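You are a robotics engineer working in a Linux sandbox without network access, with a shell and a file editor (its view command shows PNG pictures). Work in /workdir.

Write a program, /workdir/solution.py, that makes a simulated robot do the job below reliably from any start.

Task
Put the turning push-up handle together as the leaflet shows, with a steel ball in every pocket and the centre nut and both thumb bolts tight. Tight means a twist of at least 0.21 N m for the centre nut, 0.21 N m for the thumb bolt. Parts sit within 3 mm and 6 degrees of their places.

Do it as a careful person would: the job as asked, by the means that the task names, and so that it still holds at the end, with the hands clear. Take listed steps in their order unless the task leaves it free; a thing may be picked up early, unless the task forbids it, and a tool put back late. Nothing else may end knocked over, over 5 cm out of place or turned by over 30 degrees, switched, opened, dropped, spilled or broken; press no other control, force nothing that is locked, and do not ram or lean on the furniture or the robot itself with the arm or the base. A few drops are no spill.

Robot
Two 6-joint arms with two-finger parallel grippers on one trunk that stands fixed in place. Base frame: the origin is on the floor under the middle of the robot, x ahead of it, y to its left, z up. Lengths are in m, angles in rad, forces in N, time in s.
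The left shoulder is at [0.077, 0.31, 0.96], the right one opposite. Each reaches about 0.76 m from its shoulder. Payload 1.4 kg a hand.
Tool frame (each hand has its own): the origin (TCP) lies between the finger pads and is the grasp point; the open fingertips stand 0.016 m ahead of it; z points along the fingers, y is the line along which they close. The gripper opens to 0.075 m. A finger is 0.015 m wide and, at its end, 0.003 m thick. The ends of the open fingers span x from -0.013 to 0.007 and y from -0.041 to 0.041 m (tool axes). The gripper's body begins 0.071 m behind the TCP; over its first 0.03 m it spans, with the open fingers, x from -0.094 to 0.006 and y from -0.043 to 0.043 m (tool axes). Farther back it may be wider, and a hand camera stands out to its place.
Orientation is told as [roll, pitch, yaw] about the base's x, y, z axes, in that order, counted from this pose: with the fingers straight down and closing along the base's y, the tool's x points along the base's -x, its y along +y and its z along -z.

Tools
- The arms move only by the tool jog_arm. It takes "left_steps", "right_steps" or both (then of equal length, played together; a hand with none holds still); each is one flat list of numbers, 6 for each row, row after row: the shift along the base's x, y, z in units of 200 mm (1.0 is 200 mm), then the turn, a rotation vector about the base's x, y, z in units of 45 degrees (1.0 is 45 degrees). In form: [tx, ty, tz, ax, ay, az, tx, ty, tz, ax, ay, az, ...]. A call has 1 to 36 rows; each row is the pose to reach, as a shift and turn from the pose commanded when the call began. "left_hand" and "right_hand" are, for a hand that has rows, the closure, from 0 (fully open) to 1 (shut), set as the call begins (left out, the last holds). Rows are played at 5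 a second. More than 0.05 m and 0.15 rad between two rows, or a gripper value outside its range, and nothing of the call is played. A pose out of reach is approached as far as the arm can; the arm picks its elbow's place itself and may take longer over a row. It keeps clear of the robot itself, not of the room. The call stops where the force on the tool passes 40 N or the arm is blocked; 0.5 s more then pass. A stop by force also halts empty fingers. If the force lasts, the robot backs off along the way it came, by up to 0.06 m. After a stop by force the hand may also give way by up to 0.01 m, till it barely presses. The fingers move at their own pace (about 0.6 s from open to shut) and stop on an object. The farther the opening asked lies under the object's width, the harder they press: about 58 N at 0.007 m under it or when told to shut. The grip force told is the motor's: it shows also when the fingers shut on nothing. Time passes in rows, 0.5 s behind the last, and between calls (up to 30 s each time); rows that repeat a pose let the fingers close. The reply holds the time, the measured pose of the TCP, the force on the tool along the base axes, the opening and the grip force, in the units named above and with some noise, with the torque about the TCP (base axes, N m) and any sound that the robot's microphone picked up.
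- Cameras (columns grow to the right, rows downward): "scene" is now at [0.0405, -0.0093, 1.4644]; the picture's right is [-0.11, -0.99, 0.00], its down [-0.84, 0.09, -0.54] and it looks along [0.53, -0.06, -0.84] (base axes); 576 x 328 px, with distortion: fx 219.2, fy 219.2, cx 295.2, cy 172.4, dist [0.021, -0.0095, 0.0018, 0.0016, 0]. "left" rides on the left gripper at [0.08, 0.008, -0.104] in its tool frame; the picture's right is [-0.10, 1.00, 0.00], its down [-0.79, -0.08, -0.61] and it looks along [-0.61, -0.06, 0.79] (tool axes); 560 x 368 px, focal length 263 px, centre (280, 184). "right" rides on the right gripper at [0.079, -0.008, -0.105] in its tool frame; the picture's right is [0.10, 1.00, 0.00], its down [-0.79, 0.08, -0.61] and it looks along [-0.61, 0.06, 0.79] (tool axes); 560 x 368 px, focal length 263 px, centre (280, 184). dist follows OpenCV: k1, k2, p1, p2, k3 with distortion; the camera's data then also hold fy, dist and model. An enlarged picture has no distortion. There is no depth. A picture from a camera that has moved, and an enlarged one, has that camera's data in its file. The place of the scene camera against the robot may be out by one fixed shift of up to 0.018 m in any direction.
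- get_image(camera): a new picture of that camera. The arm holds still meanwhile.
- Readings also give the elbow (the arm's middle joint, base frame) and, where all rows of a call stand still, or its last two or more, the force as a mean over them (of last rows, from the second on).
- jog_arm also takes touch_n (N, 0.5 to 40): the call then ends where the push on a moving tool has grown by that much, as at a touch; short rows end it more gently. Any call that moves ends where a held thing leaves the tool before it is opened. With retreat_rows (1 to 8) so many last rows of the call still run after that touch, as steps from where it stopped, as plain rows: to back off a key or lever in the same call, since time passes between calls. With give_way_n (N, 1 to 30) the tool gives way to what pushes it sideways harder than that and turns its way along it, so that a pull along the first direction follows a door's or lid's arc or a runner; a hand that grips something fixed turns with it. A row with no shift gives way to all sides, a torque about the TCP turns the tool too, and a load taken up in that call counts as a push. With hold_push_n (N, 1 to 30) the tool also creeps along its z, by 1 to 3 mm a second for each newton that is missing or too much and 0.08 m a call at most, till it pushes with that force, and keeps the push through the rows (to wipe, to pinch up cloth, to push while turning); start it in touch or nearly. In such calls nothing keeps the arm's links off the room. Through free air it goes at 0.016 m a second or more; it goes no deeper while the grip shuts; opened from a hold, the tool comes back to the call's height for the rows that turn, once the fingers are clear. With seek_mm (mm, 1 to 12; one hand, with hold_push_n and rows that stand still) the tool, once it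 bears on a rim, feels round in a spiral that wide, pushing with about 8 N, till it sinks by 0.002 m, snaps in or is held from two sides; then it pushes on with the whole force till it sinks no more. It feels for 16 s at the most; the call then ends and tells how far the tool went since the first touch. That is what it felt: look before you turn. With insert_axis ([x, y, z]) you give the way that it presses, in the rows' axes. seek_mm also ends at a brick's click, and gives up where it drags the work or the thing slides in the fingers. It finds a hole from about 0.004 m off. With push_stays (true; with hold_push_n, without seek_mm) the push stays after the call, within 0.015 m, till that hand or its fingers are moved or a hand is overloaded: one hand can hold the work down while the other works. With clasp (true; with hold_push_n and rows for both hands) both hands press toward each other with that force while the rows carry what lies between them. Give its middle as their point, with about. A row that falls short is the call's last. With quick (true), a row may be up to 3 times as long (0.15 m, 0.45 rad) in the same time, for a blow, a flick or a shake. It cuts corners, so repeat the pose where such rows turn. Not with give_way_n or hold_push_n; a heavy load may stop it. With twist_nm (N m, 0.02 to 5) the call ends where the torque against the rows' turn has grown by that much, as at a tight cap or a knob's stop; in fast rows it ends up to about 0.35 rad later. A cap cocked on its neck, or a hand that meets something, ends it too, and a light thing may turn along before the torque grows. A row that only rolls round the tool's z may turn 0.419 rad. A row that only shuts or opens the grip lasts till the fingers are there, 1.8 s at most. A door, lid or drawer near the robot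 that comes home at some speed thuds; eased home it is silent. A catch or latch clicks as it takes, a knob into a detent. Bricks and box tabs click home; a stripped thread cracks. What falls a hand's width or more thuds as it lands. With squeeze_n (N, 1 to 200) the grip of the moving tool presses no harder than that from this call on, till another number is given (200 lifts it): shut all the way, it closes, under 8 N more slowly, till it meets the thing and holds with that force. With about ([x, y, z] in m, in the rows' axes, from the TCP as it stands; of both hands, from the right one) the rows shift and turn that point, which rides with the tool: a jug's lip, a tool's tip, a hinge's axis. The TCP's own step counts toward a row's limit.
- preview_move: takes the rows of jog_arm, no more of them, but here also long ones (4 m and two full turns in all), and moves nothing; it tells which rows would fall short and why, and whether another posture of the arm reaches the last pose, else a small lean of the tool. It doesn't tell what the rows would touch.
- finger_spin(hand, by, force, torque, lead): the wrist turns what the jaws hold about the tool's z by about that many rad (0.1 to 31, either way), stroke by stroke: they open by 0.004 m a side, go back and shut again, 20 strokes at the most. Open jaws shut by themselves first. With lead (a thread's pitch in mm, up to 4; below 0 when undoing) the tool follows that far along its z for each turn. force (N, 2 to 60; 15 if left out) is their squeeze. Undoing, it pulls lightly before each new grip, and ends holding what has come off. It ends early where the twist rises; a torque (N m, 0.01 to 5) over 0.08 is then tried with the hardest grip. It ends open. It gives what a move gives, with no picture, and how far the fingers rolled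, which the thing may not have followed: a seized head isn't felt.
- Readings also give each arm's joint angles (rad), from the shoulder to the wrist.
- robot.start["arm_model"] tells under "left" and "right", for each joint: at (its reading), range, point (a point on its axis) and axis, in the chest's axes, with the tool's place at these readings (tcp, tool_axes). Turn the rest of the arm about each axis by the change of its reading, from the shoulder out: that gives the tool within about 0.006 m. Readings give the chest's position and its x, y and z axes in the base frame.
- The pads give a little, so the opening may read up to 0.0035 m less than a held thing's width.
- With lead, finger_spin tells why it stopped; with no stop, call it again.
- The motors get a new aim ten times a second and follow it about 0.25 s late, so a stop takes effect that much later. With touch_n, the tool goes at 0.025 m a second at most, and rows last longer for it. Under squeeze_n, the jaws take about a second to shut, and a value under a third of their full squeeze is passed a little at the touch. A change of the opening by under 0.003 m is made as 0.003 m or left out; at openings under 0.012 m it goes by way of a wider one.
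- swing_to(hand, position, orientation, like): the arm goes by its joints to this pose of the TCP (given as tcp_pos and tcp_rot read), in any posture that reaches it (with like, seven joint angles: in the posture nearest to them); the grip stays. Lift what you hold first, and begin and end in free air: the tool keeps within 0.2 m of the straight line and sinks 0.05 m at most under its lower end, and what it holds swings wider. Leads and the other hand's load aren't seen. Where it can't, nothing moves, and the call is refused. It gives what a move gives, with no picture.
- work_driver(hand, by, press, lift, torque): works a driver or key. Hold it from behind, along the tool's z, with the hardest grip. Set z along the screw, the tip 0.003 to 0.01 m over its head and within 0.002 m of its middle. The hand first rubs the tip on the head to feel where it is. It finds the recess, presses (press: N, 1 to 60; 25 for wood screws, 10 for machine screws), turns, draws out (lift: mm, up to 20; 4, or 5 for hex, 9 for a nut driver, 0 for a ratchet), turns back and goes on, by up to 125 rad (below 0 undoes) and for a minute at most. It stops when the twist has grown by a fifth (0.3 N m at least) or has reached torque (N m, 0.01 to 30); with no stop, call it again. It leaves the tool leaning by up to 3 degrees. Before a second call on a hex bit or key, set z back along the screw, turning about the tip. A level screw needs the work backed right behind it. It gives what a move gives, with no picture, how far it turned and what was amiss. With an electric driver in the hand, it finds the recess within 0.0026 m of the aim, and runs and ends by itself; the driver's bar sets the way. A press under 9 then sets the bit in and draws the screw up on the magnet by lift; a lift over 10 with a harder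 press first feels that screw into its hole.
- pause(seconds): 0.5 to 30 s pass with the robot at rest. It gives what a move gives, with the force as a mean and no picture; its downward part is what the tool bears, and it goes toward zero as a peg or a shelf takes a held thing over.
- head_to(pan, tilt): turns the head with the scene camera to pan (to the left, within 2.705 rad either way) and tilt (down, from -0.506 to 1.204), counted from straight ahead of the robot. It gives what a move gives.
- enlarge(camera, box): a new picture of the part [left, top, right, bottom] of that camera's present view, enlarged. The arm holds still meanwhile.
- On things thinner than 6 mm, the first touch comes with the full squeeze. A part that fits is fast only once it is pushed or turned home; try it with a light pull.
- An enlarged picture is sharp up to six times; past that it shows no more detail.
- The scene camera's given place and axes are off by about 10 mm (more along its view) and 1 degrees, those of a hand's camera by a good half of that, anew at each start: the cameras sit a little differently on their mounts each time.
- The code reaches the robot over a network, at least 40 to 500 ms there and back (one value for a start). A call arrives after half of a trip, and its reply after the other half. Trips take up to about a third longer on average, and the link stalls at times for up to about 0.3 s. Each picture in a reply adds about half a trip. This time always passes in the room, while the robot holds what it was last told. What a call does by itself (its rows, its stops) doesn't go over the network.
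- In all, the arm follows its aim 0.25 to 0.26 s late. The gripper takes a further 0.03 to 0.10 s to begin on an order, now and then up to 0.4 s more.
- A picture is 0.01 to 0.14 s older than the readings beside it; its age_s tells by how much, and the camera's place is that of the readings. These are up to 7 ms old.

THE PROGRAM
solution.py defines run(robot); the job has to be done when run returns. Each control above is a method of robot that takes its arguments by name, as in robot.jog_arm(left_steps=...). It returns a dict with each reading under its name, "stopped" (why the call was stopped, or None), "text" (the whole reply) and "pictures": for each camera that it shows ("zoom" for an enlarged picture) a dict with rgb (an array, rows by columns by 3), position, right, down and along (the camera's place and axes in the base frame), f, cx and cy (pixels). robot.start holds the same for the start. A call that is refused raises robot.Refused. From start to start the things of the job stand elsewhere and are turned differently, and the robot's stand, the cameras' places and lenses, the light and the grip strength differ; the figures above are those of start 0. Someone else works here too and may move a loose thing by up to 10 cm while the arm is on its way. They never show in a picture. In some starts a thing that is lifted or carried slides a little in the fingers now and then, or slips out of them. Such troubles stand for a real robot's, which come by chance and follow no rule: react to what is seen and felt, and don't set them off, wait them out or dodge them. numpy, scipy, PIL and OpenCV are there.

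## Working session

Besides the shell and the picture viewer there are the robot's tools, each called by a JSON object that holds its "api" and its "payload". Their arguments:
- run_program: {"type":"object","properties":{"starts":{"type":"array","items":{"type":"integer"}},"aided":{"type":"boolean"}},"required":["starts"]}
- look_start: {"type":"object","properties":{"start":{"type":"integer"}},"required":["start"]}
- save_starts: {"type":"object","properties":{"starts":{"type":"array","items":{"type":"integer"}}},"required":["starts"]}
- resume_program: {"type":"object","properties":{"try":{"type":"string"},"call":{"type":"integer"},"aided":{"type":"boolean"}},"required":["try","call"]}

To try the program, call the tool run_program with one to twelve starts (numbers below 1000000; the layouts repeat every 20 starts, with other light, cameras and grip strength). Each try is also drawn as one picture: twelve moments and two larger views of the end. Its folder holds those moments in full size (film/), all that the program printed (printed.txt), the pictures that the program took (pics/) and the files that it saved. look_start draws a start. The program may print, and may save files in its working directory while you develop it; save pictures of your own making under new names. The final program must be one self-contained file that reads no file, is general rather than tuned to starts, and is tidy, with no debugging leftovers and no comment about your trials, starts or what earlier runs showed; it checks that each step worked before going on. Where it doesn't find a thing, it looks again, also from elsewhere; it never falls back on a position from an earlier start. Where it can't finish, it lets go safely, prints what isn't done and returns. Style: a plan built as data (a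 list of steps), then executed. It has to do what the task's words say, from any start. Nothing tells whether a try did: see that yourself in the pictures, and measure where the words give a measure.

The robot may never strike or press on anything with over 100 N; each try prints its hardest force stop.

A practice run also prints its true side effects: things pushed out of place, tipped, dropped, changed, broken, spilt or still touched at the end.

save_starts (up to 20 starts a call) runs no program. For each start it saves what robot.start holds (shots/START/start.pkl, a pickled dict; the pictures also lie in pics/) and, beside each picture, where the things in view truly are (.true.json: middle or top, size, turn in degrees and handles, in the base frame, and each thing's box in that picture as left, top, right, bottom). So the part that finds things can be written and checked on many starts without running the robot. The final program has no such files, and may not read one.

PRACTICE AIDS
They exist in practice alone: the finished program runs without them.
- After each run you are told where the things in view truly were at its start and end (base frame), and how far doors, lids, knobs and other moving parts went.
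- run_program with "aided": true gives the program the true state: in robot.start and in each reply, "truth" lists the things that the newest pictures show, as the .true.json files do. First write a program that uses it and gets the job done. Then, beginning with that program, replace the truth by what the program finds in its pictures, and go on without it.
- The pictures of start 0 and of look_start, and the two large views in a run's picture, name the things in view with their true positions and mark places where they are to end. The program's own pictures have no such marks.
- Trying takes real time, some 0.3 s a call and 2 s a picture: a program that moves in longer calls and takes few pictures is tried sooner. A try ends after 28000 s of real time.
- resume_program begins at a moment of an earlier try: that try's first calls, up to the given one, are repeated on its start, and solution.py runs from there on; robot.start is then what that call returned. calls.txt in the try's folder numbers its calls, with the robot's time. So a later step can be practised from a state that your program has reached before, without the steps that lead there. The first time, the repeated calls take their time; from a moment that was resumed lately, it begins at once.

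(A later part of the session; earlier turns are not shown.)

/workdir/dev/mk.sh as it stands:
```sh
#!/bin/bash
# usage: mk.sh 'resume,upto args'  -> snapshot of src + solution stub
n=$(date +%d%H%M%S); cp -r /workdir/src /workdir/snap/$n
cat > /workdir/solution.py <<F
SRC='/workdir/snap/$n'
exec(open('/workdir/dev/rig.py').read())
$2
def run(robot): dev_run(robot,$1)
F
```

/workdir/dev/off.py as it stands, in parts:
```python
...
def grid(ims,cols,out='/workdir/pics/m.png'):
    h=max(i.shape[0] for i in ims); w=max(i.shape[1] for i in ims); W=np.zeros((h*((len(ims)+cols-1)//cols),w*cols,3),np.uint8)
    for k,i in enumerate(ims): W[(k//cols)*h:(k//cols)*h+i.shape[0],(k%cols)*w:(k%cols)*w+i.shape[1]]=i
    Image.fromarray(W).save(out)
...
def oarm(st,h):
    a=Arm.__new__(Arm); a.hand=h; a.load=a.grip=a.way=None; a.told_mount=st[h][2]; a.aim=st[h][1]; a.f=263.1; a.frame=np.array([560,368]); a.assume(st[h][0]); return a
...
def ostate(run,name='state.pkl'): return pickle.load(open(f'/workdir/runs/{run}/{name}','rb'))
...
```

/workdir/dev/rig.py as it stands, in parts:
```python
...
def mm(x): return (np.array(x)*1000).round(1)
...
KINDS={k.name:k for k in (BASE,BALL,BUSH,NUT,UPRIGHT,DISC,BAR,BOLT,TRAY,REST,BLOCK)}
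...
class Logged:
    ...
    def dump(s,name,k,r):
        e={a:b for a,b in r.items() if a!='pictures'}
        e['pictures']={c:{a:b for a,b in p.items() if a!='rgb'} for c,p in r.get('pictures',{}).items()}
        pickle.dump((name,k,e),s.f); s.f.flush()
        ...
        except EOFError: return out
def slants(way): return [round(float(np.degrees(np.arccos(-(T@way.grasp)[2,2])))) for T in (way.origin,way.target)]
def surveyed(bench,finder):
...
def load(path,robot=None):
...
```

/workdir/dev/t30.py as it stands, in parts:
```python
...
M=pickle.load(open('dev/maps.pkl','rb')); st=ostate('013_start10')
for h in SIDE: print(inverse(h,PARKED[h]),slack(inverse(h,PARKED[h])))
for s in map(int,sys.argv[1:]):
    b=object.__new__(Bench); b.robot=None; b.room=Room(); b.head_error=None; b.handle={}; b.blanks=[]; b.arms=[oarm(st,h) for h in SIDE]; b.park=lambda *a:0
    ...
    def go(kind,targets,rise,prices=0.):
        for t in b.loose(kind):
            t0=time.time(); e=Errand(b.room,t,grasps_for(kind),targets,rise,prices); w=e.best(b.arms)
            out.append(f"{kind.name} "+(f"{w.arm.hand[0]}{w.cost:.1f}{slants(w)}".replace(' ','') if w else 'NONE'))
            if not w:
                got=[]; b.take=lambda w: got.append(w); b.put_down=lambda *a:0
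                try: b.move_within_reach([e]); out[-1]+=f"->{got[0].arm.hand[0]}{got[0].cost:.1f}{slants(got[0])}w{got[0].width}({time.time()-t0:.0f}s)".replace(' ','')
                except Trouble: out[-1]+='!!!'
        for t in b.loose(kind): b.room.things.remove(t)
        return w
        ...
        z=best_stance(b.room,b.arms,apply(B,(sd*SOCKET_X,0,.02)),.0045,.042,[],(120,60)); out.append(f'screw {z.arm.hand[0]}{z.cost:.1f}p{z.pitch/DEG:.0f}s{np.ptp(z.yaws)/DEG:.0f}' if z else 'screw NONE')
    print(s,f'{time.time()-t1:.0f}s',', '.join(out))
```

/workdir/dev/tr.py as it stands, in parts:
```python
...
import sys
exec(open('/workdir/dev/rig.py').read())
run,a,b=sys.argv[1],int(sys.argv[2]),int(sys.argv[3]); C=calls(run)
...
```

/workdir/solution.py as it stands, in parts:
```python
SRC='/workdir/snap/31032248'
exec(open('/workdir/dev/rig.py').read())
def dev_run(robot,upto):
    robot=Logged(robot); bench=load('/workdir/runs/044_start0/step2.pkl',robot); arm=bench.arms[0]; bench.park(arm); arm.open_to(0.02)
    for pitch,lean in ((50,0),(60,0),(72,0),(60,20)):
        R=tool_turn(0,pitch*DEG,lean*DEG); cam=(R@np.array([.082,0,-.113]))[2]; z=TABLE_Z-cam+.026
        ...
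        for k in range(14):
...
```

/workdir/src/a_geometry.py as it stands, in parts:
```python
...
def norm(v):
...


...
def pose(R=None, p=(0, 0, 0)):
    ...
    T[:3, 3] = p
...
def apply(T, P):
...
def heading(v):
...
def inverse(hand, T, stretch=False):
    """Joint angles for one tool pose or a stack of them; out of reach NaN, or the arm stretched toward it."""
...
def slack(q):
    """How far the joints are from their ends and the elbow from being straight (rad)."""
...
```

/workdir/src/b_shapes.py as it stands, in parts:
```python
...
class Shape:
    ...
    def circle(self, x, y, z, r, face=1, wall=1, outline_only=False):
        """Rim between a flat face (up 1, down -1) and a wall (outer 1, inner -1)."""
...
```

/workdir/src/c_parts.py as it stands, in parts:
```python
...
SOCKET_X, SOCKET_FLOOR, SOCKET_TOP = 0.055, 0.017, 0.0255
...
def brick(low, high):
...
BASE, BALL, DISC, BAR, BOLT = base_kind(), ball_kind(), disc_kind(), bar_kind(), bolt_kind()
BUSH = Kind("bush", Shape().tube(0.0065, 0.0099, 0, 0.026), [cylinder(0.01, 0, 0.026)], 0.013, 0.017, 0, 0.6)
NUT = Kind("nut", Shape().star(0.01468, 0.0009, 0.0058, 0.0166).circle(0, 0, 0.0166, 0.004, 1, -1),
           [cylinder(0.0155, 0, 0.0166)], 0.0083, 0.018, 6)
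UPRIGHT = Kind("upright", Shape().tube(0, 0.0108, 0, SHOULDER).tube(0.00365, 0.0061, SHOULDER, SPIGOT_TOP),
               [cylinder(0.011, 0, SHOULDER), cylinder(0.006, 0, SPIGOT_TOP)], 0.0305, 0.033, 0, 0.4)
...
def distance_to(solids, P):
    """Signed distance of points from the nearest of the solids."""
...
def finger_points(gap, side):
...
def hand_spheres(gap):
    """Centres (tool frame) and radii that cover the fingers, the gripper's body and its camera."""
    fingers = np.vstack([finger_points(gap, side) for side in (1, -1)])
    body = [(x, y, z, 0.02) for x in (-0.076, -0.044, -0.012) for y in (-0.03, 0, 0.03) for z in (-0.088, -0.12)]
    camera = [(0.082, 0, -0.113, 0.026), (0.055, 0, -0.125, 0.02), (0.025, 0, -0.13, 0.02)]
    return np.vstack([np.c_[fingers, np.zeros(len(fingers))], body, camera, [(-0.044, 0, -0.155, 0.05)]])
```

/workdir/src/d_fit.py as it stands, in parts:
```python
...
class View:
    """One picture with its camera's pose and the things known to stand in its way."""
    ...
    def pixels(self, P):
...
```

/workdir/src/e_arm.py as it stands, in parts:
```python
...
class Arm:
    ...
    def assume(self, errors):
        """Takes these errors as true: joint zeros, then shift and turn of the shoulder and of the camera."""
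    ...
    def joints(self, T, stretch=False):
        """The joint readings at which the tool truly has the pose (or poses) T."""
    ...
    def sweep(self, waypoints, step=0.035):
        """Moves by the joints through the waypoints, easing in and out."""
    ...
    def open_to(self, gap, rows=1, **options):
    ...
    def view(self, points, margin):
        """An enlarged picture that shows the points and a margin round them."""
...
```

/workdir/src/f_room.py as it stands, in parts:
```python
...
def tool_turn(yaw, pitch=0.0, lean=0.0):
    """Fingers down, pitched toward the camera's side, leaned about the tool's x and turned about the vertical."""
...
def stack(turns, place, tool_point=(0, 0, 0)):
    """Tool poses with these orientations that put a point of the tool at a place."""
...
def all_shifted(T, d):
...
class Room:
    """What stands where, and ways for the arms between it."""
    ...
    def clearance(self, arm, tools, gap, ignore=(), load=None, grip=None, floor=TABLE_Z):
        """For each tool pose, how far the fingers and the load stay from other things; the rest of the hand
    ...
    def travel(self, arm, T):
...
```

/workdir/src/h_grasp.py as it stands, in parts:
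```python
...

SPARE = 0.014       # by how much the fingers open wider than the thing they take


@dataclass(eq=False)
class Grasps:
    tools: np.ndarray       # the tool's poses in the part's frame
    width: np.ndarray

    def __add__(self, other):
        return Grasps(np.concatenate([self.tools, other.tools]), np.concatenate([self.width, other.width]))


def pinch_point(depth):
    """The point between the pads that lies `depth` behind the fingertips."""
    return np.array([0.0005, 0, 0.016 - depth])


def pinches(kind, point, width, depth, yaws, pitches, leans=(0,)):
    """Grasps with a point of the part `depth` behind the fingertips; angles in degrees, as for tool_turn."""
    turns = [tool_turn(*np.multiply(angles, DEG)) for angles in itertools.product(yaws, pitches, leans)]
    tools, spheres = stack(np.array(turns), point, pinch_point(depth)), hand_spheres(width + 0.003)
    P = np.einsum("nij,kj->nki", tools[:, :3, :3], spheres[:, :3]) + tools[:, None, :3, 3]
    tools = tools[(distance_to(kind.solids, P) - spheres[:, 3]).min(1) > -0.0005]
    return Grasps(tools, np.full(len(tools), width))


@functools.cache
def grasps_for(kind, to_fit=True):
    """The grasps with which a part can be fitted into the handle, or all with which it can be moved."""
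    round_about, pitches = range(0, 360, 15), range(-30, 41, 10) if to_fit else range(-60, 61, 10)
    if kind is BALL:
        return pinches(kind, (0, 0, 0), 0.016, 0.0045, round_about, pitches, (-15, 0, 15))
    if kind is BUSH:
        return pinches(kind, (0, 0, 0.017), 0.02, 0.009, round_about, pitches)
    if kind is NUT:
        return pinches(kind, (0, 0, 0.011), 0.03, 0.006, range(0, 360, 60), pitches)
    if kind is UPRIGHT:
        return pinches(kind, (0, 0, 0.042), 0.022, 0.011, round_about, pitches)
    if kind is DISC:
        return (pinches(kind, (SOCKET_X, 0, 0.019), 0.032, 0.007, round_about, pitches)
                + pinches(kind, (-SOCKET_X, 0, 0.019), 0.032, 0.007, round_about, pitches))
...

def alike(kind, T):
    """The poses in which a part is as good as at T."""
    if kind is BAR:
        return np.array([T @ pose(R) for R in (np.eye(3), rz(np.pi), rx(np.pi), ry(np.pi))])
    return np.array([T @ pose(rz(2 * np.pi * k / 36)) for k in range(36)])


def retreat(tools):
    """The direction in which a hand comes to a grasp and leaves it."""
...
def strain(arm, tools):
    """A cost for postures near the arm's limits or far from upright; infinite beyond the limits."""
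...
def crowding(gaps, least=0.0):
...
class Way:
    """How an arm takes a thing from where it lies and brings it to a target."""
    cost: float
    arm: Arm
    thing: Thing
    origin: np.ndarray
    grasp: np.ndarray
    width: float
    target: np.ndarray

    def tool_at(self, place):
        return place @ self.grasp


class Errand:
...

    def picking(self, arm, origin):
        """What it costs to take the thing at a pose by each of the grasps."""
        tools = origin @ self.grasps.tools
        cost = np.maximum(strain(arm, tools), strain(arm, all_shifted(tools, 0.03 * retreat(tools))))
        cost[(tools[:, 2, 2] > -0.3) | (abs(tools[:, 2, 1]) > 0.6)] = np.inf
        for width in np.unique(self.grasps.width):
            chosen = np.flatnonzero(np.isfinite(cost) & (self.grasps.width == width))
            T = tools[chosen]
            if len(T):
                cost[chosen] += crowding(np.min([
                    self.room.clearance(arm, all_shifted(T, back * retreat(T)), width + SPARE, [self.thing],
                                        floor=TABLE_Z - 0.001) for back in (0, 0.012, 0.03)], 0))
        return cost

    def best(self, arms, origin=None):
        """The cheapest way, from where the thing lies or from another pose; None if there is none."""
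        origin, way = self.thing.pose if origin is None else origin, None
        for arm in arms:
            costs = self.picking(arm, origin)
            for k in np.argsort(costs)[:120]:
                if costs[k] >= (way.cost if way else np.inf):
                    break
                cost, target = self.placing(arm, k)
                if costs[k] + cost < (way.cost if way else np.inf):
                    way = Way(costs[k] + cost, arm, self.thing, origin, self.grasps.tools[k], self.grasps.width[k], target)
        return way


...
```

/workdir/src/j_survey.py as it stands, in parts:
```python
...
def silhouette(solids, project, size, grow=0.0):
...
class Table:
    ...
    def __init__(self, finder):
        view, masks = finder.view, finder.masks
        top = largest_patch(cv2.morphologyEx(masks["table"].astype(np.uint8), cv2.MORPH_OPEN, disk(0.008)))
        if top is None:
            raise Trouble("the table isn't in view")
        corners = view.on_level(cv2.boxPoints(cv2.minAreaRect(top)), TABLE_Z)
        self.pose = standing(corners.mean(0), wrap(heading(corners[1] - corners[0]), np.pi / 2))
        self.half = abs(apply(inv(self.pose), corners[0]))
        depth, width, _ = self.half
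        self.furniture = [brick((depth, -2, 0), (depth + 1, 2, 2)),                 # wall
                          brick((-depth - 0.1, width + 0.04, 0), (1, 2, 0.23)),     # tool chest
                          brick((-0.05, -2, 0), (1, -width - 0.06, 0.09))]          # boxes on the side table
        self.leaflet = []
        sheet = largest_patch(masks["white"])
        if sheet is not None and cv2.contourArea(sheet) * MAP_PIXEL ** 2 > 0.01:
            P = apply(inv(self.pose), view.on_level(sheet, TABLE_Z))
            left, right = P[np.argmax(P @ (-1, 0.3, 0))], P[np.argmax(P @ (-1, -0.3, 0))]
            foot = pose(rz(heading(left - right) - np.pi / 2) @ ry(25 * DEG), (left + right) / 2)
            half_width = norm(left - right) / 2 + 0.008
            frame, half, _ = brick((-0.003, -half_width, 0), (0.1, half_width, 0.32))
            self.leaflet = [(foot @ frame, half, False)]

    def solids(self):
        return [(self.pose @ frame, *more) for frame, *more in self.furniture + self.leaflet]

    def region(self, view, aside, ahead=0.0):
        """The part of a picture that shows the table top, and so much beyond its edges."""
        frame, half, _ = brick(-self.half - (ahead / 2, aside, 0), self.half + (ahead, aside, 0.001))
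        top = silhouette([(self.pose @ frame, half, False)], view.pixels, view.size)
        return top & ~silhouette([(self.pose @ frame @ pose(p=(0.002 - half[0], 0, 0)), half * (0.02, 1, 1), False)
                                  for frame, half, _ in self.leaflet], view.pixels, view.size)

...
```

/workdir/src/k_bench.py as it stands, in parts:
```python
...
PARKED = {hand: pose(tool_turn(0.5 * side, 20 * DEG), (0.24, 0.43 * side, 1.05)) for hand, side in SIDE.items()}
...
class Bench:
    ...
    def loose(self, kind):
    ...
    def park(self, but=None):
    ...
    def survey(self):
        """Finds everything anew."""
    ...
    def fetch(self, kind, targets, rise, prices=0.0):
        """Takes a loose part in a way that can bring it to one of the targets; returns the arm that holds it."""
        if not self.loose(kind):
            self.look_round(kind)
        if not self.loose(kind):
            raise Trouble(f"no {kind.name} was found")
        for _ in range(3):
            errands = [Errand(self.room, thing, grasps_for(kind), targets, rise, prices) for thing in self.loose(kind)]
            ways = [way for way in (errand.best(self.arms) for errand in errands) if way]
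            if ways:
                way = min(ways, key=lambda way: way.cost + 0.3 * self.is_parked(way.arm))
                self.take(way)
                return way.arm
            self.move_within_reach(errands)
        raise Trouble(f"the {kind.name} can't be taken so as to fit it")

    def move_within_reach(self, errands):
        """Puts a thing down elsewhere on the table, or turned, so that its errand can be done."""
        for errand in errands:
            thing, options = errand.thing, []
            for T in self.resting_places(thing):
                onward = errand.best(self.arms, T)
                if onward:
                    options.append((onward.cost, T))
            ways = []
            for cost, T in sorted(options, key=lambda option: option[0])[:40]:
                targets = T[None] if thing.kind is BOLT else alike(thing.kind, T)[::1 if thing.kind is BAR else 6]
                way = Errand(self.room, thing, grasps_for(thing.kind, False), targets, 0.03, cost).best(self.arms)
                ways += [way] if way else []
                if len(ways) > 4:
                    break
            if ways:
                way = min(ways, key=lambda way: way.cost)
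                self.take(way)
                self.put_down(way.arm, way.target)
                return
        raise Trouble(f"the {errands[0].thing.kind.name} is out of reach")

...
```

```bash
cd /workdir; python - <<'E'
import re
p='src/c_parts.py'; s=open(p).read()
s=s.replace("camera = [(0.082, 0, -0.113, 0.026), (0.055, 0, -0.125, 0.02), (0.025, 0, -0.13, 0.02)]","camera = [(0.083, 0, -0.121, 0.02), (0.077, 0, -0.107, 0.014), (0.055, 0, -0.125, 0.02), (0.025, 0, -0.13, 0.02)]")
open(p,'w').write(s)
p='src/h_grasp.py'; s=open(p).read()
a=s.index('SPARE ='); b=s.index('def alike')
s=s[:a]+'''SPARE = 0.014       # by how much the fingers open wider than the thing they take


@dataclass(eq=False)
class Grasps:
    tools: np.ndarray       # the tool's poses in the part's frame
    width: np.ndarray
    opening: np.ndarray
    skew: np.ndarray        # by how much the closing fingers turn the lying part about the vertical

    def __add__(self, other):
        return Grasps(*(np.concatenate(pair) for pair in zip(vars(self).values(), vars(other).values())))

    def taking(self, origin):
        """The tool's poses for a part that lies at `origin`."""
        tools, turns = origin @ self.tools, Rotation.from_rotvec(np.outer(self.skew, EZ)).as_matrix()
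        return stack(turns @ tools[:, :3, :3], tools[:, :3, 3] + 0.012 * tools[:, :3, 2], 0.012 * EZ)


def pinch_point(depth):
    """The point between the pads that lies `depth` behind the fingertips."""
    return np.array([0.0005, 0, 0.016 - depth])


def pinches(kind, point, width, depth, yaws, pitches, leans=(0,), spare=SPARE, skew=0):
    """Grasps with a point of the part `depth` behind the fingertips; angles in degrees, as for tool_turn."""
    turns = [tool_turn(*np.multiply(angles, DEG)) for angles in itertools.product(yaws, pitches, leans)]
    tools, spheres = stack(np.array(turns), point, pinch_point(depth)), hand_spheres(width + 0.003)
    P = np.einsum("nij,kj->nki", tools[:, :3, :3], spheres[:, :3]) + tools[:, None, :3, 3]
    tools = tools[(distance_to(kind.solids, P) - spheres[:, 3]).min(1) > -0.0005]
    return Grasps(tools, *(np.full(len(tools), value) for value in (width, width + spare, skew * DEG)))


@functools.cache
def fitting_grasps(kind):
    """The grasps with which a part can be fitted into the handle."""
    round_about, pitches = range(0, 360, 15), range(-30, 41, 10)
    if kind is BALL:
        return pinches(kind, (0, 0, 0), 0.016, 0.0045, round_about, pitches, (-15, 0, 15))
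    if kind is BUSH:
        return pinches(kind, (0, 0, 0.017), 0.02, 0.009, round_about, pitches)
    if kind is NUT:
        return pinches(kind, (0, 0, 0.011), 0.03, 0.006, range(0, 360, 60), pitches)
    if kind is UPRIGHT:
        return pinches(kind, (0, 0, 0.042), 0.022, 0.011, round_about, pitches)
    if kind is DISC:
        return (pinches(kind, (SOCKET_X, 0, 0.019), 0.032, 0.007, round_about, pitches)
                + pinches(kind, (-SOCKET_X, 0, 0.019), 0.032, 0.007, round_about, pitches))
    if kind is BAR:
        return pinches(kind, (0, 0, 0), 0.0325, 0.008, (0, 180), pitches, range(0, 360, 10))
    return pinches(kind, (0, 0, 0.085), 0.029, 0.007, range(0, 360, 10), (-55, -60, -65, -70))


@functools.cache
def moving_grasps(kind):
    """The grasps with which a part can be moved on the table."""
    round_about, pitches = range(0, 360, 10), range(-60, 61, 5)
    if kind is BOLT:
        pitches = range(-150, 151, 5)
        sets = [pinches(kind, (0, 0, 0.085), 0.029, 0.006, round_about, pitches),
                pinches(kind, (0, 0, 0.0832), 0.0157, -0.005, round_about, (0,), (90, -90)),
                pinches(kind, (0, 0, 0.062), 0.006, 0.004, round_about, pitches)]
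        sets += [pinches(kind, (0, 0, 0.048), 0.006, 0.004, round_about, pitches, spare=0.026, skew=skew)
                 for skew in (-45, -25, 25, 45)]
    elif kind is BAR:
        sets = [pinches(kind, (x, 0, 0), 0.0325, 0.005, (0, 180), pitches, round_about, spare=0.01) for x in (-0.025, 0, 0.025)]
        sets += [pinches(kind, (x, 0, 0), 0.0325, 0.007, (0, 180), pitches, round_about, spare=0.02, skew=skew)
                 for x in (-0.015, 0.015) for skew in (-20, 20)]
    else:
        point, width, depth, steps = {BALL: ((0, 0, 0), 0.016, 0.0045, 15), BUSH: ((0, 0, 0.017), 0.02, 0.007, 15),
                                      NUT: ((0, 0, 0.011), 0.03, 0.005, 30), UPRIGHT: ((0, 0, 0.042), 0.022, 0.008, 15),
                                      DISC: ((SOCKET_X, 0, 0.019), 0.032, 0.007, 15)}[kind]
        sets = [fitting_grasps(kind), pinches(kind, point, width, depth, range(0, 360, steps), pitches, spare=0.01)]
    return sum(sets[1:], sets[0])


'''+s[b:]
s=s.replace('''    origin: np.ndarray
    grasp: np.ndarray
    width: float
    target: np.ndarray

    def tool_at(self, place):
        return place @ self.grasp
''','''    tool: np.ndarray        # where the tool takes it
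    grasp: np.ndarray       # the tool's pose in the thing's frame, once it is held
    width: float
    opening: float
    target: np.ndarray
''')
s=s.replace('''        tools = origin @ self.grasps.tools
        cost = np.maximum(strain(arm, tools), strain(arm, all_shifted(tools, 0.03 * retreat(tools))))
        cost[(tools[:, 2, 2] > -0.3) | (abs(tools[:, 2, 1]) > 0.6)] = np.inf
        for width in np.unique(self.grasps.width):
            chosen = np.flatnonzero(np.isfinite(cost) & (self.grasps.width == width))
            T = tools[chosen]
            if len(T):
                cost[chosen] += crowding(np.min([
                    self.room.clearance(arm, all_shifted(T, back * retreat(T)), width + SPARE, [self.thing],
                                        floor=TABLE_Z - 0.001) for back in (0, 0.012, 0.03)], 0))
        return cost
''','''        cost = np.maximum(strain(arm, tools), strain(arm, all_shifted(tools, 0.03 * retreat(tools))))
        cost += 2.0 * (self.grasps.skew != 0) + abs(self.grasps.skew)
        cost[(tools[:, 2, 2] > -0.3) | (abs(tools[:, 2, 1]) > 0.6)] = np.inf
        for opening in np.unique(self.grasps.opening):
            chosen = np.flatnonzero(np.isfinite(cost) & (self.grasps.opening == opening))
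            T, ignore = tools[chosen], [] if self.grasps.skew[chosen].any() else [self.thing]
            if len(T):
                cost[chosen] += crowding(np.min([
                    self.room.clearance(arm, all_shifted(T, back * retreat(T)), opening, ignore, floor=TABLE_Z - 0.001)
                    for back in (0, 0.012, 0.03)], 0))
        return cost
''')
s=s.replace('''    def picking(self, arm, origin):
        """What it costs to take the thing at a pose by each of the grasps."""''','''    def picking(self, arm, tools):
        """What it costs to take the thing by each of the grasps, with the tool at these poses."""''')
s=s.replace('''        origin, way = self.thing.pose if origin is None else origin, None
        for arm in arms:
            costs = self.picking(arm, origin)
''','''        grasps, way = self.grasps, None
        tools = grasps.taking(self.thing.pose if origin is None else origin)
        for arm in arms:
            costs = self.picking(arm, tools)
''')
s=s.replace("way = Way(costs[k] + cost, arm, self.thing, origin, self.grasps.tools[k], self.grasps.width[k], target)",
"""way = Way(costs[k] + cost, arm, self.thing, tools[k], grasps.tools[k], grasps.width[k],
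                              grasps.opening[k], target)""")
open(p,'w').write(s)
p='src/k_bench.py'; s=open(p).read()
s=s.replace("grasps_for(kind)","fitting_grasps(kind)").replace("grasps_for(thing.kind, False)","moving_grasps(thing.kind)")
open(p,'w').write(s)
p='dev/rig.py'; s=open(p).read()
s=s.replace("(T@way.grasp)[2,2])))) for T in (way.origin,way.target)]","T[2,2])))) for T in (way.tool,way.target@way.grasp)]")
open(p,'w').write(s)
p='dev/t30.py'; s=open(p).read()
s=s.replace("grasps_for(kind)","fitting_grasps(kind)").replace("w{got[0].width}(","w{got[0].width:.3f}/{got[0].opening:.3f}(").replace("for h in SIDE: print(inverse(h,PARKED[h]),slack(inverse(h,PARKED[h])))\n","").replace("print(s,f'{time","out=[o for o in out if not o.startswith('ball') or 'NONE' in o]; print(s,f'{time")
open(p,'w').write(s)
E
python dev/t30.py 2 4 5 8 | grep -v survey
```

```text
2 13s bush l1.1[30,30], prices 0.8-4.8, disc r0.1[10,10], press l0.5p0, nut l0.3[10,10], screw l0.2p12s120, upright l0.3[10,10], upright l0.3[10,10], bar r2.2[31,30], bolt NONE->r7.5[53,53]w0.029/0.043(2s), bolt NONE->r2.3[8,8]w0.016/0.030(4s), screw r1.6p40s60, screw r0.8p12s60
4 17s bush l0.2[0,0], prices 0.5-4.6, disc r0.1[10,10], press l0.5p0, nut l0.2[0,0], screw l0.2p0s120, upright l0.1[10,10], upright l0.1[10,10], bar NONE!!!, bolt NONE->r2.8[14,16]w0.006/0.020(4s), bolt NONE->r2.4[9,8]w0.016/0.030(3s), screw l1.5p12s60, screw r0.8p12s60
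5 12s bush l0.2[0,0], prices 1.0-4.4, disc l0.1[10,10], press l0.5p0, nut l0.2[0,0], screw l0.1p0s120, upright l0.1[10,10], upright l0.1[10,10], bar l2.2[41,41], bolt NONE->r3.7[41,41]w0.016/0.030(1s), bolt NONE!!!, screw l1.3p12s60, screw r1.2p35s60
8 14s bush l0.3[0,0], prices 1.2-4.8, disc l0.1[0,0], press l0.5p0, nut l0.3[0,0], screw l0.2p12s120, upright l0.1[10,10], upright l0.1[10,10], bar NONE->r6.8[20,20]w0.033/0.053(2s), bolt NONE->r2.7[13,13]w0.006/0.020(4s), bolt NONE->r4.7[52,50]w0.016/0.030(1s), screw l1.1p20s60, screw l1.7p20s60
```

```bash
cd /workdir; cat > dev/t32.py <<'E'
exec(open('/workdir/dev/off.py').read())
M=pickle.load(open('dev/maps.pkl','rb')); st=ostate('013_start10')
s=int(sys.argv[1]); kind=KINDS[sys.argv[2]]
b=object.__new__(Bench); b.robot=None; b.room=Room(); b.head_error=None; b.handle={}; b.blanks=[]; b.arms=[oarm(st,h) for h in SIDE]; b.park=lambda *a:0
for a in b.arms: a.assume(np.zeros(18))
head_picture=lambda r: View(M[s]); os.chdir('/tmp'); b.survey()
b.room.things=[t for t in b.room.things if t.kind in (BASE,BAR,BOLT,REST,BLOCK,TRAY) and not (kind is BOLT and t.kind is BAR)]
print('leaflet',[(T[:3,3],h) for T,h,_ in b.table.solids()[3:]])
for t in b.loose(kind):
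    print(t.middle,t.axis); g=moving_grasps(kind); tools=g.taking(t.pose); rows=[]
    for arm in b.arms:
        sl=np.minimum(slack(arm.joints(tools)),slack(arm.joints(all_shifted(tools,.03*retreat(tools))))); ks=np.flatnonzero((sl>.03)&(tools[:,2,2]<-.3)&(abs(tools[:,2,1])<.6))
        for op in np.unique(g.opening):
            kk=ks[g.opening[ks]==op]
            if len(kk):
                c=np.min([b.room.clearance(arm,all_shifted(tools[kk],bk*retreat(tools[kk])),op,[t],floor=TABLE_Z-.001) for bk in (0,.012,.03)],0)
                for k in np.argsort(-c)[:2]: rows.append((c[k],arm,kk[k],sl[kk[k]]))
    for c,arm,k,sl in sorted(rows,key=lambda r:-r[0])[:5]:
        sp=hand_spheres(g.opening[k]); P=apply(tools[k],sp[:,:3]); r=sp[:,3]+.006*(sp[:,3]>0)
        d={n:(distance_to(so,P)-r) for n,so in [('furn%d'%i,[f]) for i,f in enumerate(b.room.furniture)]+[(o.kind.name+str(i),o.solids()) for i,o in enumerate(b.room.things) if o is not t]}; d['floor']=P[:,2]-.739-r
        print('  ',arm.hand,mm(c),round(sl,2),'open',g.opening[k].round(3),'skew',round(g.skew[k]/DEG),'z',tools[k][:3,2],[(n,mm(v.min()),sp[v.argmin(),:3].round(3).tolist()) for n,v in d.items() if v.min()<.002])
E
python dev/t32.py 4 bar | cut -c1-260; python dev/t32.py 5 bolt | cut -c1-260
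```

```text
  survey base [0.462 0.06  0.752] weak {} missing [] built 1
leaflet [(array([0.699, 0.203, 0.865]), array([0.052, 0.215, 0.16 ]))]
[ 0.633 -0.049  0.756] [ 1.    -0.029  0.004]
   left -7.0 0.03 open 0.053 skew 20 z [ 0.492 -0.402 -0.773] [('furn3', -4.3, [0.007, -0.038, -0.021]), ('floor', -7.0, [-0.005, -0.029, 0.016])]
   left -7.2 0.07 open 0.053 skew 20 z [ 0.559 -0.355 -0.749] [('furn3', -2.0, [0.007, -0.038, -0.021]), ('floor', -7.2, [-0.005, -0.029, 0.016])]
   right -10.7 0.17 open 0.053 skew 20 z [ 0.611 -0.121 -0.782] [('furn3', -10.7, [-0.094, -0.026, -0.058]), ('floor', -4.8, [0.007, 0.029, 0.016])]
   left -16.6 0.28 open 0.042 skew 0 z [ 0.533 -0.323 -0.782] [('furn3', -16.6, [-0.094, 0.047, -0.058]), ('floor', -0.9, [0.007, 0.024, 0.016])]
   left -26.9 0.15 open 0.042 skew 0 z [ 0.463 -0.352 -0.813] [('furn3', -26.9, [-0.094, 0.047, -0.058]), ('floor', -0.5, [0.007, 0.024, 0.016])]
  survey base [0.489 0.138 0.752] weak {'bolt': 0.31} missing [] built 1
leaflet [(array([0.701, 0.284, 0.865]), array([0.052, 0.217, 0.16 ]))]
[ 0.667 -0.095  0.749] [-0.455  0.88   0.135]
   right 12.2 0.36 open 0.03 skew 0 z [ 0.533  0.391 -0.751] []
   right 10.9 0.53 open 0.03 skew 0 z [ 0.649  0.432 -0.627] []
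   right 2.8 0.16 open 0.032 skew 45 z [ 0.643 -0.196 -0.74 ] []
   right 2.6 0.29 open 0.032 skew 45 z [ 0.702 -0.216 -0.679] []
   right 1.8 0.29 open 0.02 skew 0 z [ 0.474  0.18  -0.862] [('floor', 1.8, [0.007, -0.013, 0.016])]
[0.683 0.01  0.749] [-0.093  0.986  0.142]
   right -2.9 0.13 open 0.032 skew -25 z [ 0.485  0.612 -0.625] [('floor', -2.9, [0.007, 0.019, 0.016])]
   right -4.1 0.22 open 0.032 skew -45 z [ 0.665  0.409 -0.625] [('rest3', -4.1, [0.083, 0.0, -0.121]), ('floor', -2.9, [0.007, 0.019, 0.016])]
   left -5.2 0.16 open 0.032 skew 45 z [ 0.722 -0.192 -0.665] [('furn3', 0.2, [-0.012, 0.03, -0.088]), ('floor', -5.2, [0.007, -0.019, 0.016])]
   left -6.5 0.3 open 0.032 skew 45 z [ 0.748 -0.257 -0.612] [('furn3', -6.5, [-0.012, 0.03, -0.088]), ('base0', 0.9, [0.083, 0.0, -0.121]), ('floor', -5.3, [0.007, -0.019, 0.016])]
   left -8.9 0.36 open 0.03 skew 0 z [ 0.848  0.153 -0.508] [('furn3', -6.6, [0.007, 0.037, -0.045]), ('floor', -8.9, [0.083, 0.0, -0.121])]
```

```bash
cd /workdir; dev/mk.sh 'upto=0' "$(cat <<'E'
def dev_run(robot,upto):
    robot=Logged(robot); bench=load('/workdir/runs/044_start0/step2.pkl',robot); L,R=bench.arms; out=[]
    def shot(a,pts,m,items):
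        v=a.view(pts,m); out.append((dict(rgb=v.rgb,f=v.f,cx=v.centre[0]+.5,cy=v.centre[1]+.5,**dict(zip(('right','down','along','position'),v.camera[:3].T))),items))
    bench.room.travel(R,pose(tool_turn(60*DEG,45*DEG),(.62,-.16,.86))); R.open_to(.04,4)
    shot(R,[(.7,-.05,.8)],.16,None)
    bench.park()
    R.sweep([R.joints(pose(tool_turn(55*DEG,85*DEG),(.36,.0,1.05)))]); R.open_to(.04,5)
    L.sweep([L.joints(pose(tool_turn(-65*DEG,50*DEG),(.42,.17,1.12)))]); L.open_to(.075,5)
    shot(L,[apply(R.tool,(-.03,0,-.04))],.085,R.tool)
    for yaw,p in ((100,85),(30,85)):
        R.sweep([R.joints(pose(tool_turn(yaw*DEG,p*DEG),(.36,.0,1.05)))]); R.open_to(.04,5)
        shot(L,[apply(R.tool,(-.03,0,-.04))],.085,R.tool)
    pickle.dump(out,open('shots.pkl','wb'))
E
)"; python - <<'E'
exec(open('/workdir/dev/off.py').read())
b=load('/workdir/runs/044_start0/step2.pkl'); L,R=b.arms
for a,T in ((R,pose(tool_turn(60*DEG,45*DEG),(.62,-.16,.86))),(R,pose(tool_turn(55*DEG,85*DEG),(.36,.0,1.05))),(L,pose(tool_turn(-65*DEG,50*DEG),(.42,.17,1.12))),(R,pose(tool_turn(100*DEG,85*DEG),(.36,.0,1.05))),(R,pose(tool_turn(30*DEG,85*DEG),(.36,.0,1.05)))):
    print(a.joints(T),slack(a.joints(T)),b.room.clearance(a,T[None],.04),(T@a.mount)[:3,2],(T@a.mount)[:3,3])
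E
```

```text
[ 0.125  0.947 -0.528 -0.921  0.629  0.731] 0.4010912000892358 [0.09] [ 0.443  0.887 -0.131] [ 0.572 -0.27   0.881]
[ 0.676 -0.218  0.887 -2.11   0.309  0.003] 0.596428853895531 [0.212] [0.434 0.724 0.536] [ 0.311 -0.094  0.99 ]
[-0.088  0.044 -0.218 -0.407 -0.76  -0.794] 0.3715874798330855 [0.213] [ 0.371 -0.928 -0.035] [0.37  0.294 1.132]
[ 0.403  0.121  0.487 -1.79   1.355  0.32 ] 0.18064575421793339 [0.212] [-0.205  0.819  0.536] [ 0.392 -0.101  0.99 ]
[ 0.937 -0.2    0.869 -2.103 -0.385 -0.061] 0.6143451157294709 [0.212] [0.699 0.473 0.536] [ 0.276 -0.065  0.99 ]
```

{"api": "resume_program", "payload": {"try": "044_start0", "call": 72, "aided": true}}

```text
start 0: the program ran to its end; ended at 151 s after 15 calls; force stops 0; side effects: none; picture: runs/047_start0/film.png
truly, at the start (base frame, m): handle base middle [0.496, -0.056, 0.767], turned -178.0 degrees; steel ball middle [0.523, 0.119, 0.748], turned -114.0 degrees; steel ball middle [0.511, 0.298, 0.748], turned -3.0 degrees; steel ball middle [0.358, 0.175, 0.748], turned 97.0 degrees; steel ball middle [0.592, 0.349, 0.748], turned -9.0 degrees; steel ball middle [0.381, -0.101, 0.748], turned -12.0 degrees; bronze bush middle [0.564, 0.273, 0.753], turned -140.0 degrees; turning disc middle [0.393, -0.304, 0.753], turned -101.0 degrees; grip bar middle [0.69, -0.342, 0.756], turned 179.0 degrees; upright middle [0.359, 0.226, 0.77], turned -38.0 degrees; upright middle [0.372, 0.315, 0.77], turned -49.0 degrees; centre nut middle [0.546, 0.215, 0.748], turned 9.0 degrees; thumb bolt middle [0.535, -0.245, 0.749], turned -174.0 degrees; thumb bolt middle [0.703, -0.183, 0.749], turned 167.0 degrees; pencil middle [0.42, 0.7, 0.964], turned -100.0 degrees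; top accessory chest drawer middle [0.465, 0.82, 0.863], slid to 0.0 (shut 0.0, open 0.375)
truly, at the end (base frame, m): handle base middle [0.496, -0.056, 0.767], turned -178.0 degrees; steel ball middle [0.523, 0.119, 0.748], turned -114.0 degrees; steel ball middle [0.511, 0.298, 0.748], turned -3.0 degrees; steel ball middle [0.592, 0.349, 0.748], turned -9.0 degrees; steel ball middle [0.573, 0.126, 0.748], turned -56.0 degrees; bronze bush middle [0.564, 0.273, 0.753], turned -140.0 degrees; turning disc middle [0.393, -0.304, 0.753], turned -101.0 degrees; grip bar middle [0.69, -0.342, 0.756], turned 179.0 degrees; upright middle [0.359, 0.226, 0.77], turned -38.0 degrees; upright middle [0.372, 0.315, 0.77], turned -49.0 degrees; centre nut middle [0.546, 0.215, 0.748], turned 9.0 degrees; thumb bolt middle [0.703, -0.183, 0.749], turned 167.0 degrees; leaflet middle [0.712, 0.143, 0.882], turned -88.0 degrees
truly, parts that move: top accessory chest drawer slides from 0 (shut) to 375 (open) mm: 0 at the start, 0 to 0 on the way, 0 at the end
```

```bash
cd /workdir; python - <<'E'
exec(open('/workdir/dev/off.py').read())
out=pickle.load(open('runs/047_start0/shots.pkl','rb')); ims=[]
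for p,T in out:
    v=View(p); im=(255*(v.rgb/255.)**.55).astype(np.uint8)
    if T is not None:
        for side in (1,-1):
            for u in v.pixels(apply(T,finger_points(.04,side))): cv2.circle(im,tuple(u.round().astype(int).tolist()),1,(0,255,0),-1)
    ims.append(cv2.resize(im,None,fx=1.2,fy=1.2))
grid(ims,2)
E
```

```text
(no output)
```

View /workdir/pics/m.png

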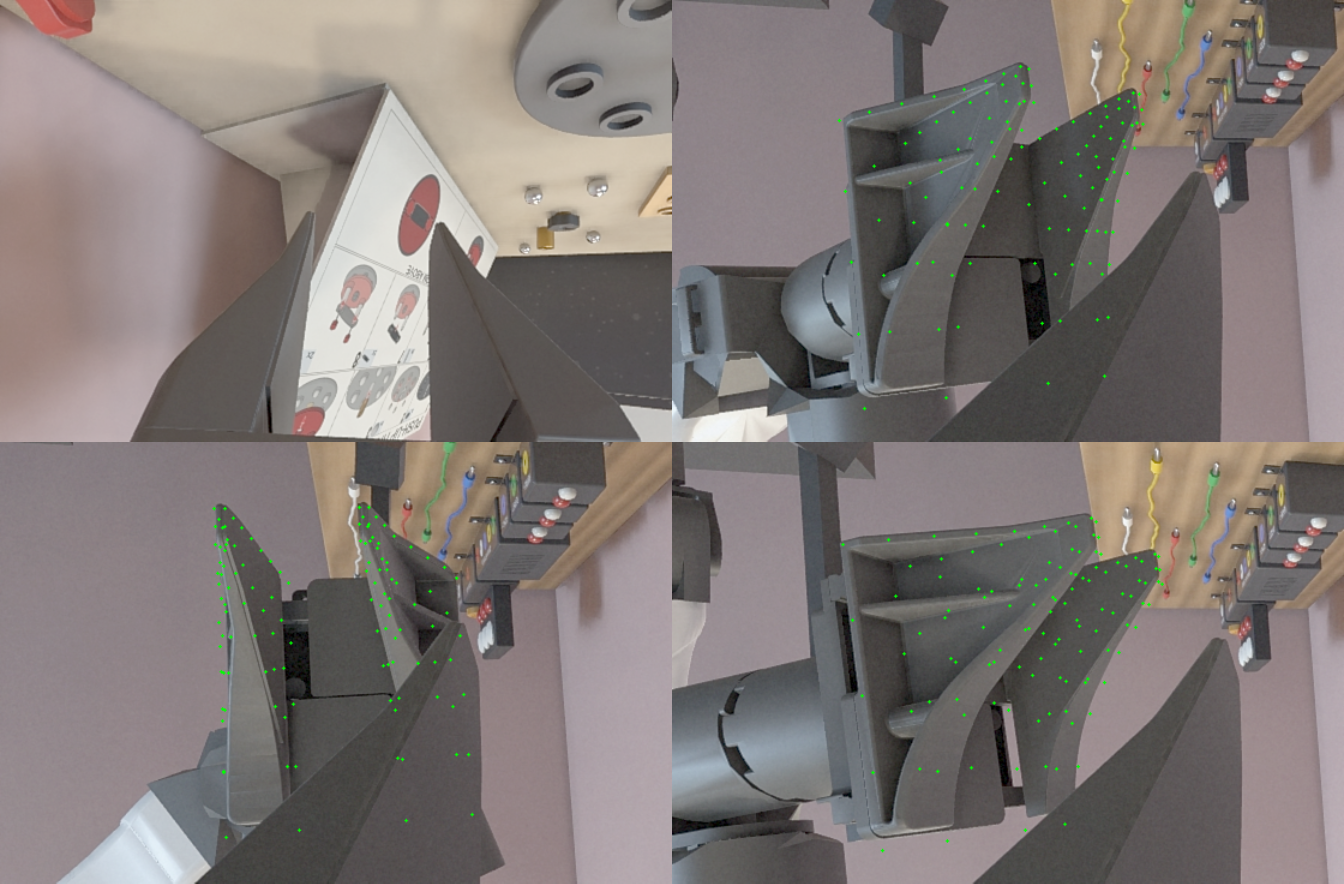

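```bash
cd /workdir; python - <<'E'
p='src/h_grasp.py'; s=open(p).read()
s=s.replace('''def pinches(kind, point, width, depth, yaws, pitches, leans=(0,), spare=SPARE, skew=0):
    """Grasps with a point of the part `depth` behind the fingertips; angles in degrees, as for tool_turn."""
    turns = [tool_turn(*np.multiply(angles, DEG)) for angles in itertools.product(yaws, pitches, leans)]
''','''def pinches(kind, point, width, depth, yaws, pitches, leans=(0,), rolls=(0,), spare=SPARE, skew=0):
    """Grasps with a point of the part `depth` behind the fingertips. The angles, in degrees, are those of
    tool_turn and a roll about the part's x."""
    turns = [rx(roll * DEG) @ tool_turn(*np.multiply(angles, DEG))
             for roll, *angles in itertools.product(rolls, yaws, pitches, leans)]
''')
s=s.replace("(0, 180), pitches, range(0, 360, 10))","(0, 180), pitches, rolls=range(0, 360, 10))")
a=s.index("    if kind is BOLT:\n        pitches = range(-150"); b=s.index("    else:\n        point, width")
s=s[:a]+'''    if kind is BOLT:
        steep, flat = ([side * (90 + slant) for slant in pitches if (abs(slant) < 30) == upright for side in (1, -1)]
                       for upright in (True, False))
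        sets = [pinches(kind, (0, 0, 0.085), 0.029, 0.006, round_about, steep + flat),
                pinches(kind, (0, 0, 0.0832), 0.0157, -0.005, round_about, (0,), (90, -90))]
        for depth, slants in ((0.004, steep), (0.001, flat)):
            sets.append(pinches(kind, (0, 0, 0.062), 0.006, depth, round_about, slants))
            sets += [pinches(kind, (0, 0, 0.048), 0.006, depth, round_about, slants, spare=0.026, skew=skew)
                     for skew in (-55, -40, -20, 20, 40, 55)]
    elif kind is BAR:
        sets = [pinches(kind, (x, 0, 0), 0.0325, 0.005, (0, 180), pitches, rolls=round_about, spare=0.01)
                for x in (-0.025, 0, 0.025)]
        sets += [pinches(kind, (x, 0, 0), 0.0325, 0.007, (0, 180), pitches, rolls=round_about, spare=0.02, skew=skew)
                 for x in (-0.015, 0.015) for skew in (-20, 20)]
'''+s[b:]
open(p,'w').write(s)
p='src/j_survey.py'; s=open(p).read()
a=s.index("            foot = pose(rz(heading(left - right)"); b=s.index("    def solids(self):\n        return [(self.pose @ frame, *more) for frame, *more in self.furniture")
s=s[:a]+'''            foot = pose(rz(heading(left - right) - np.pi / 2), (left + right) / 2)
            side = norm(left - right) / 2 + 0.005
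            board, plate = brick((-0.003, -side, 0), (0.03, side, 0.32)), brick((0, -side, 0), (0.15, side, 0.003))
            self.leaflet = [(foot @ ry(25 * DEG) @ board[0], *board[1:]), (foot @ plate[0], *plate[1:])]

'''+s[b:]
s=s.replace("""        return top & ~silhouette([(self.pose @ frame @ pose(p=(0.002 - half[0], 0, 0)), half * (0.02, 1, 1), False)
                                  for frame, half, _ in self.leaflet], view.pixels, view.size)""","""        return top & ~silhouette([(self.pose @ frame @ pose(p=(0.002 - half[0], 0, 0)), half * (0.06, 1, 1), False)
                                  for frame, half, _ in self.leaflet[:1]], view.pixels, view.size)""")
open(p,'w').write(s)
E
python dev/t30.py 2 4 5 8 | grep -v survey | sed 's/.*, bar/bar/'
```

```text
Traceback (most recent call last):
  File "/workdir/dev/t30.py", line 6, in <module>
    head_picture=lambda r: View(M[s]); os.chdir('/tmp'); b.survey(); base=b.handle['base']; out=[]
                                                         ~~~~~~~~^^
  File "/workdir/src/k_bench.py", line 47, in survey
    self.table = Table(finder)
                 ~~~~~^^^^^^^^
  File "/workdir/src/j_survey.py", line 244, in __init__
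    self.leaflet = [(foot @ ry(25 * DEG) @ board[0], *board[1:]), (foot @ plate[0], *plate[1:])]
                     ~~~~~^~~~~~~~~~~~~~
ValueError: matmul: Input operand 1 has a mismatch in its core dimension 0, with gufunc signature (n?,k),(k,m?)->(n?,m?) (size 3 is different from 4)
```

```bash
cd /workdir; sed -i 's/foot @ ry(25 \* DEG) @ board\[0\]/foot @ pose(ry(25 * DEG)) @ board[0]/' src/j_survey.py; (python dev/t30.py 2 4 0 1 3| grep -v survey | sed 's/.*, bar/bar/' > /tmp/a.txt &  python dev/t30.py 5 8 6 7 9 | grep -v survey | sed 's/.*, bar/bar/' > /tmp/b.txt; wait); cat /tmp/a.txt /tmp/b.txt
```

```text
bar r2.2[31,30], bolt NONE->r7.5[53,53]w0.029/0.043(3s), bolt NONE->r2.3[8,8]w0.016/0.030(6s), screw r1.6p40s60, screw r0.8p12s60
bar r5.5[40,60], bolt NONE->r2.8[14,16]w0.006/0.020(7s), bolt NONE->r2.6[13,13]w0.006/0.020(4s), screw l1.5p12s60, screw r0.8p12s60
bar r2.3[41,41], bolt NONE->r4.6[48,48]w0.006/0.020(6s), bolt NONE->r2.3[8,8]w0.016/0.030(6s), screw l0.9p20s60, screw r1.9p20s60
bar r1.9[23,22], bolt r2.0[28,55], bolt r2.2[28,55], screw l0.9p20s60, screw r1.0p20s60
bar r0.5[20,20], bolt r2.4[28,55], bolt r2.6[28,55], screw l0.9p0s60, screw r0.7p12s60
bar l2.5[41,41], bolt NONE->r3.7[41,41]w0.016/0.030(4s), bolt NONE->r9.9[49,48]w0.006/0.032(3s), screw l1.3p12s60, screw r1.2p35s60
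bar r4.1[41,54], bolt NONE->r2.6[13,13]w0.006/0.020(5s), bolt NONE->r4.7[52,50]w0.016/0.030(3s), screw l1.1p20s60, screw l1.7p20s60
bar NONE->r1.8[35,35]w0.033/0.043(5s), bolt NONE->r5.0[43,43]w0.029/0.043(1s), bolt r2.1[28,55], screw l0.9p20s60, screw r2.1p20s60
bar r1.2[30,30], bolt l2.7[29,55], bolt NONE->r2.5[13,13]w0.006/0.020(2s), screw l0.8p0s60, screw l0.8p0s60
bar r0.6[12,10], bolt NONE->r4.1[43,43]w0.006/0.020(6s), bolt r3.4[29,55], screw l1.3p30s60, screw r1.2p12s60
```

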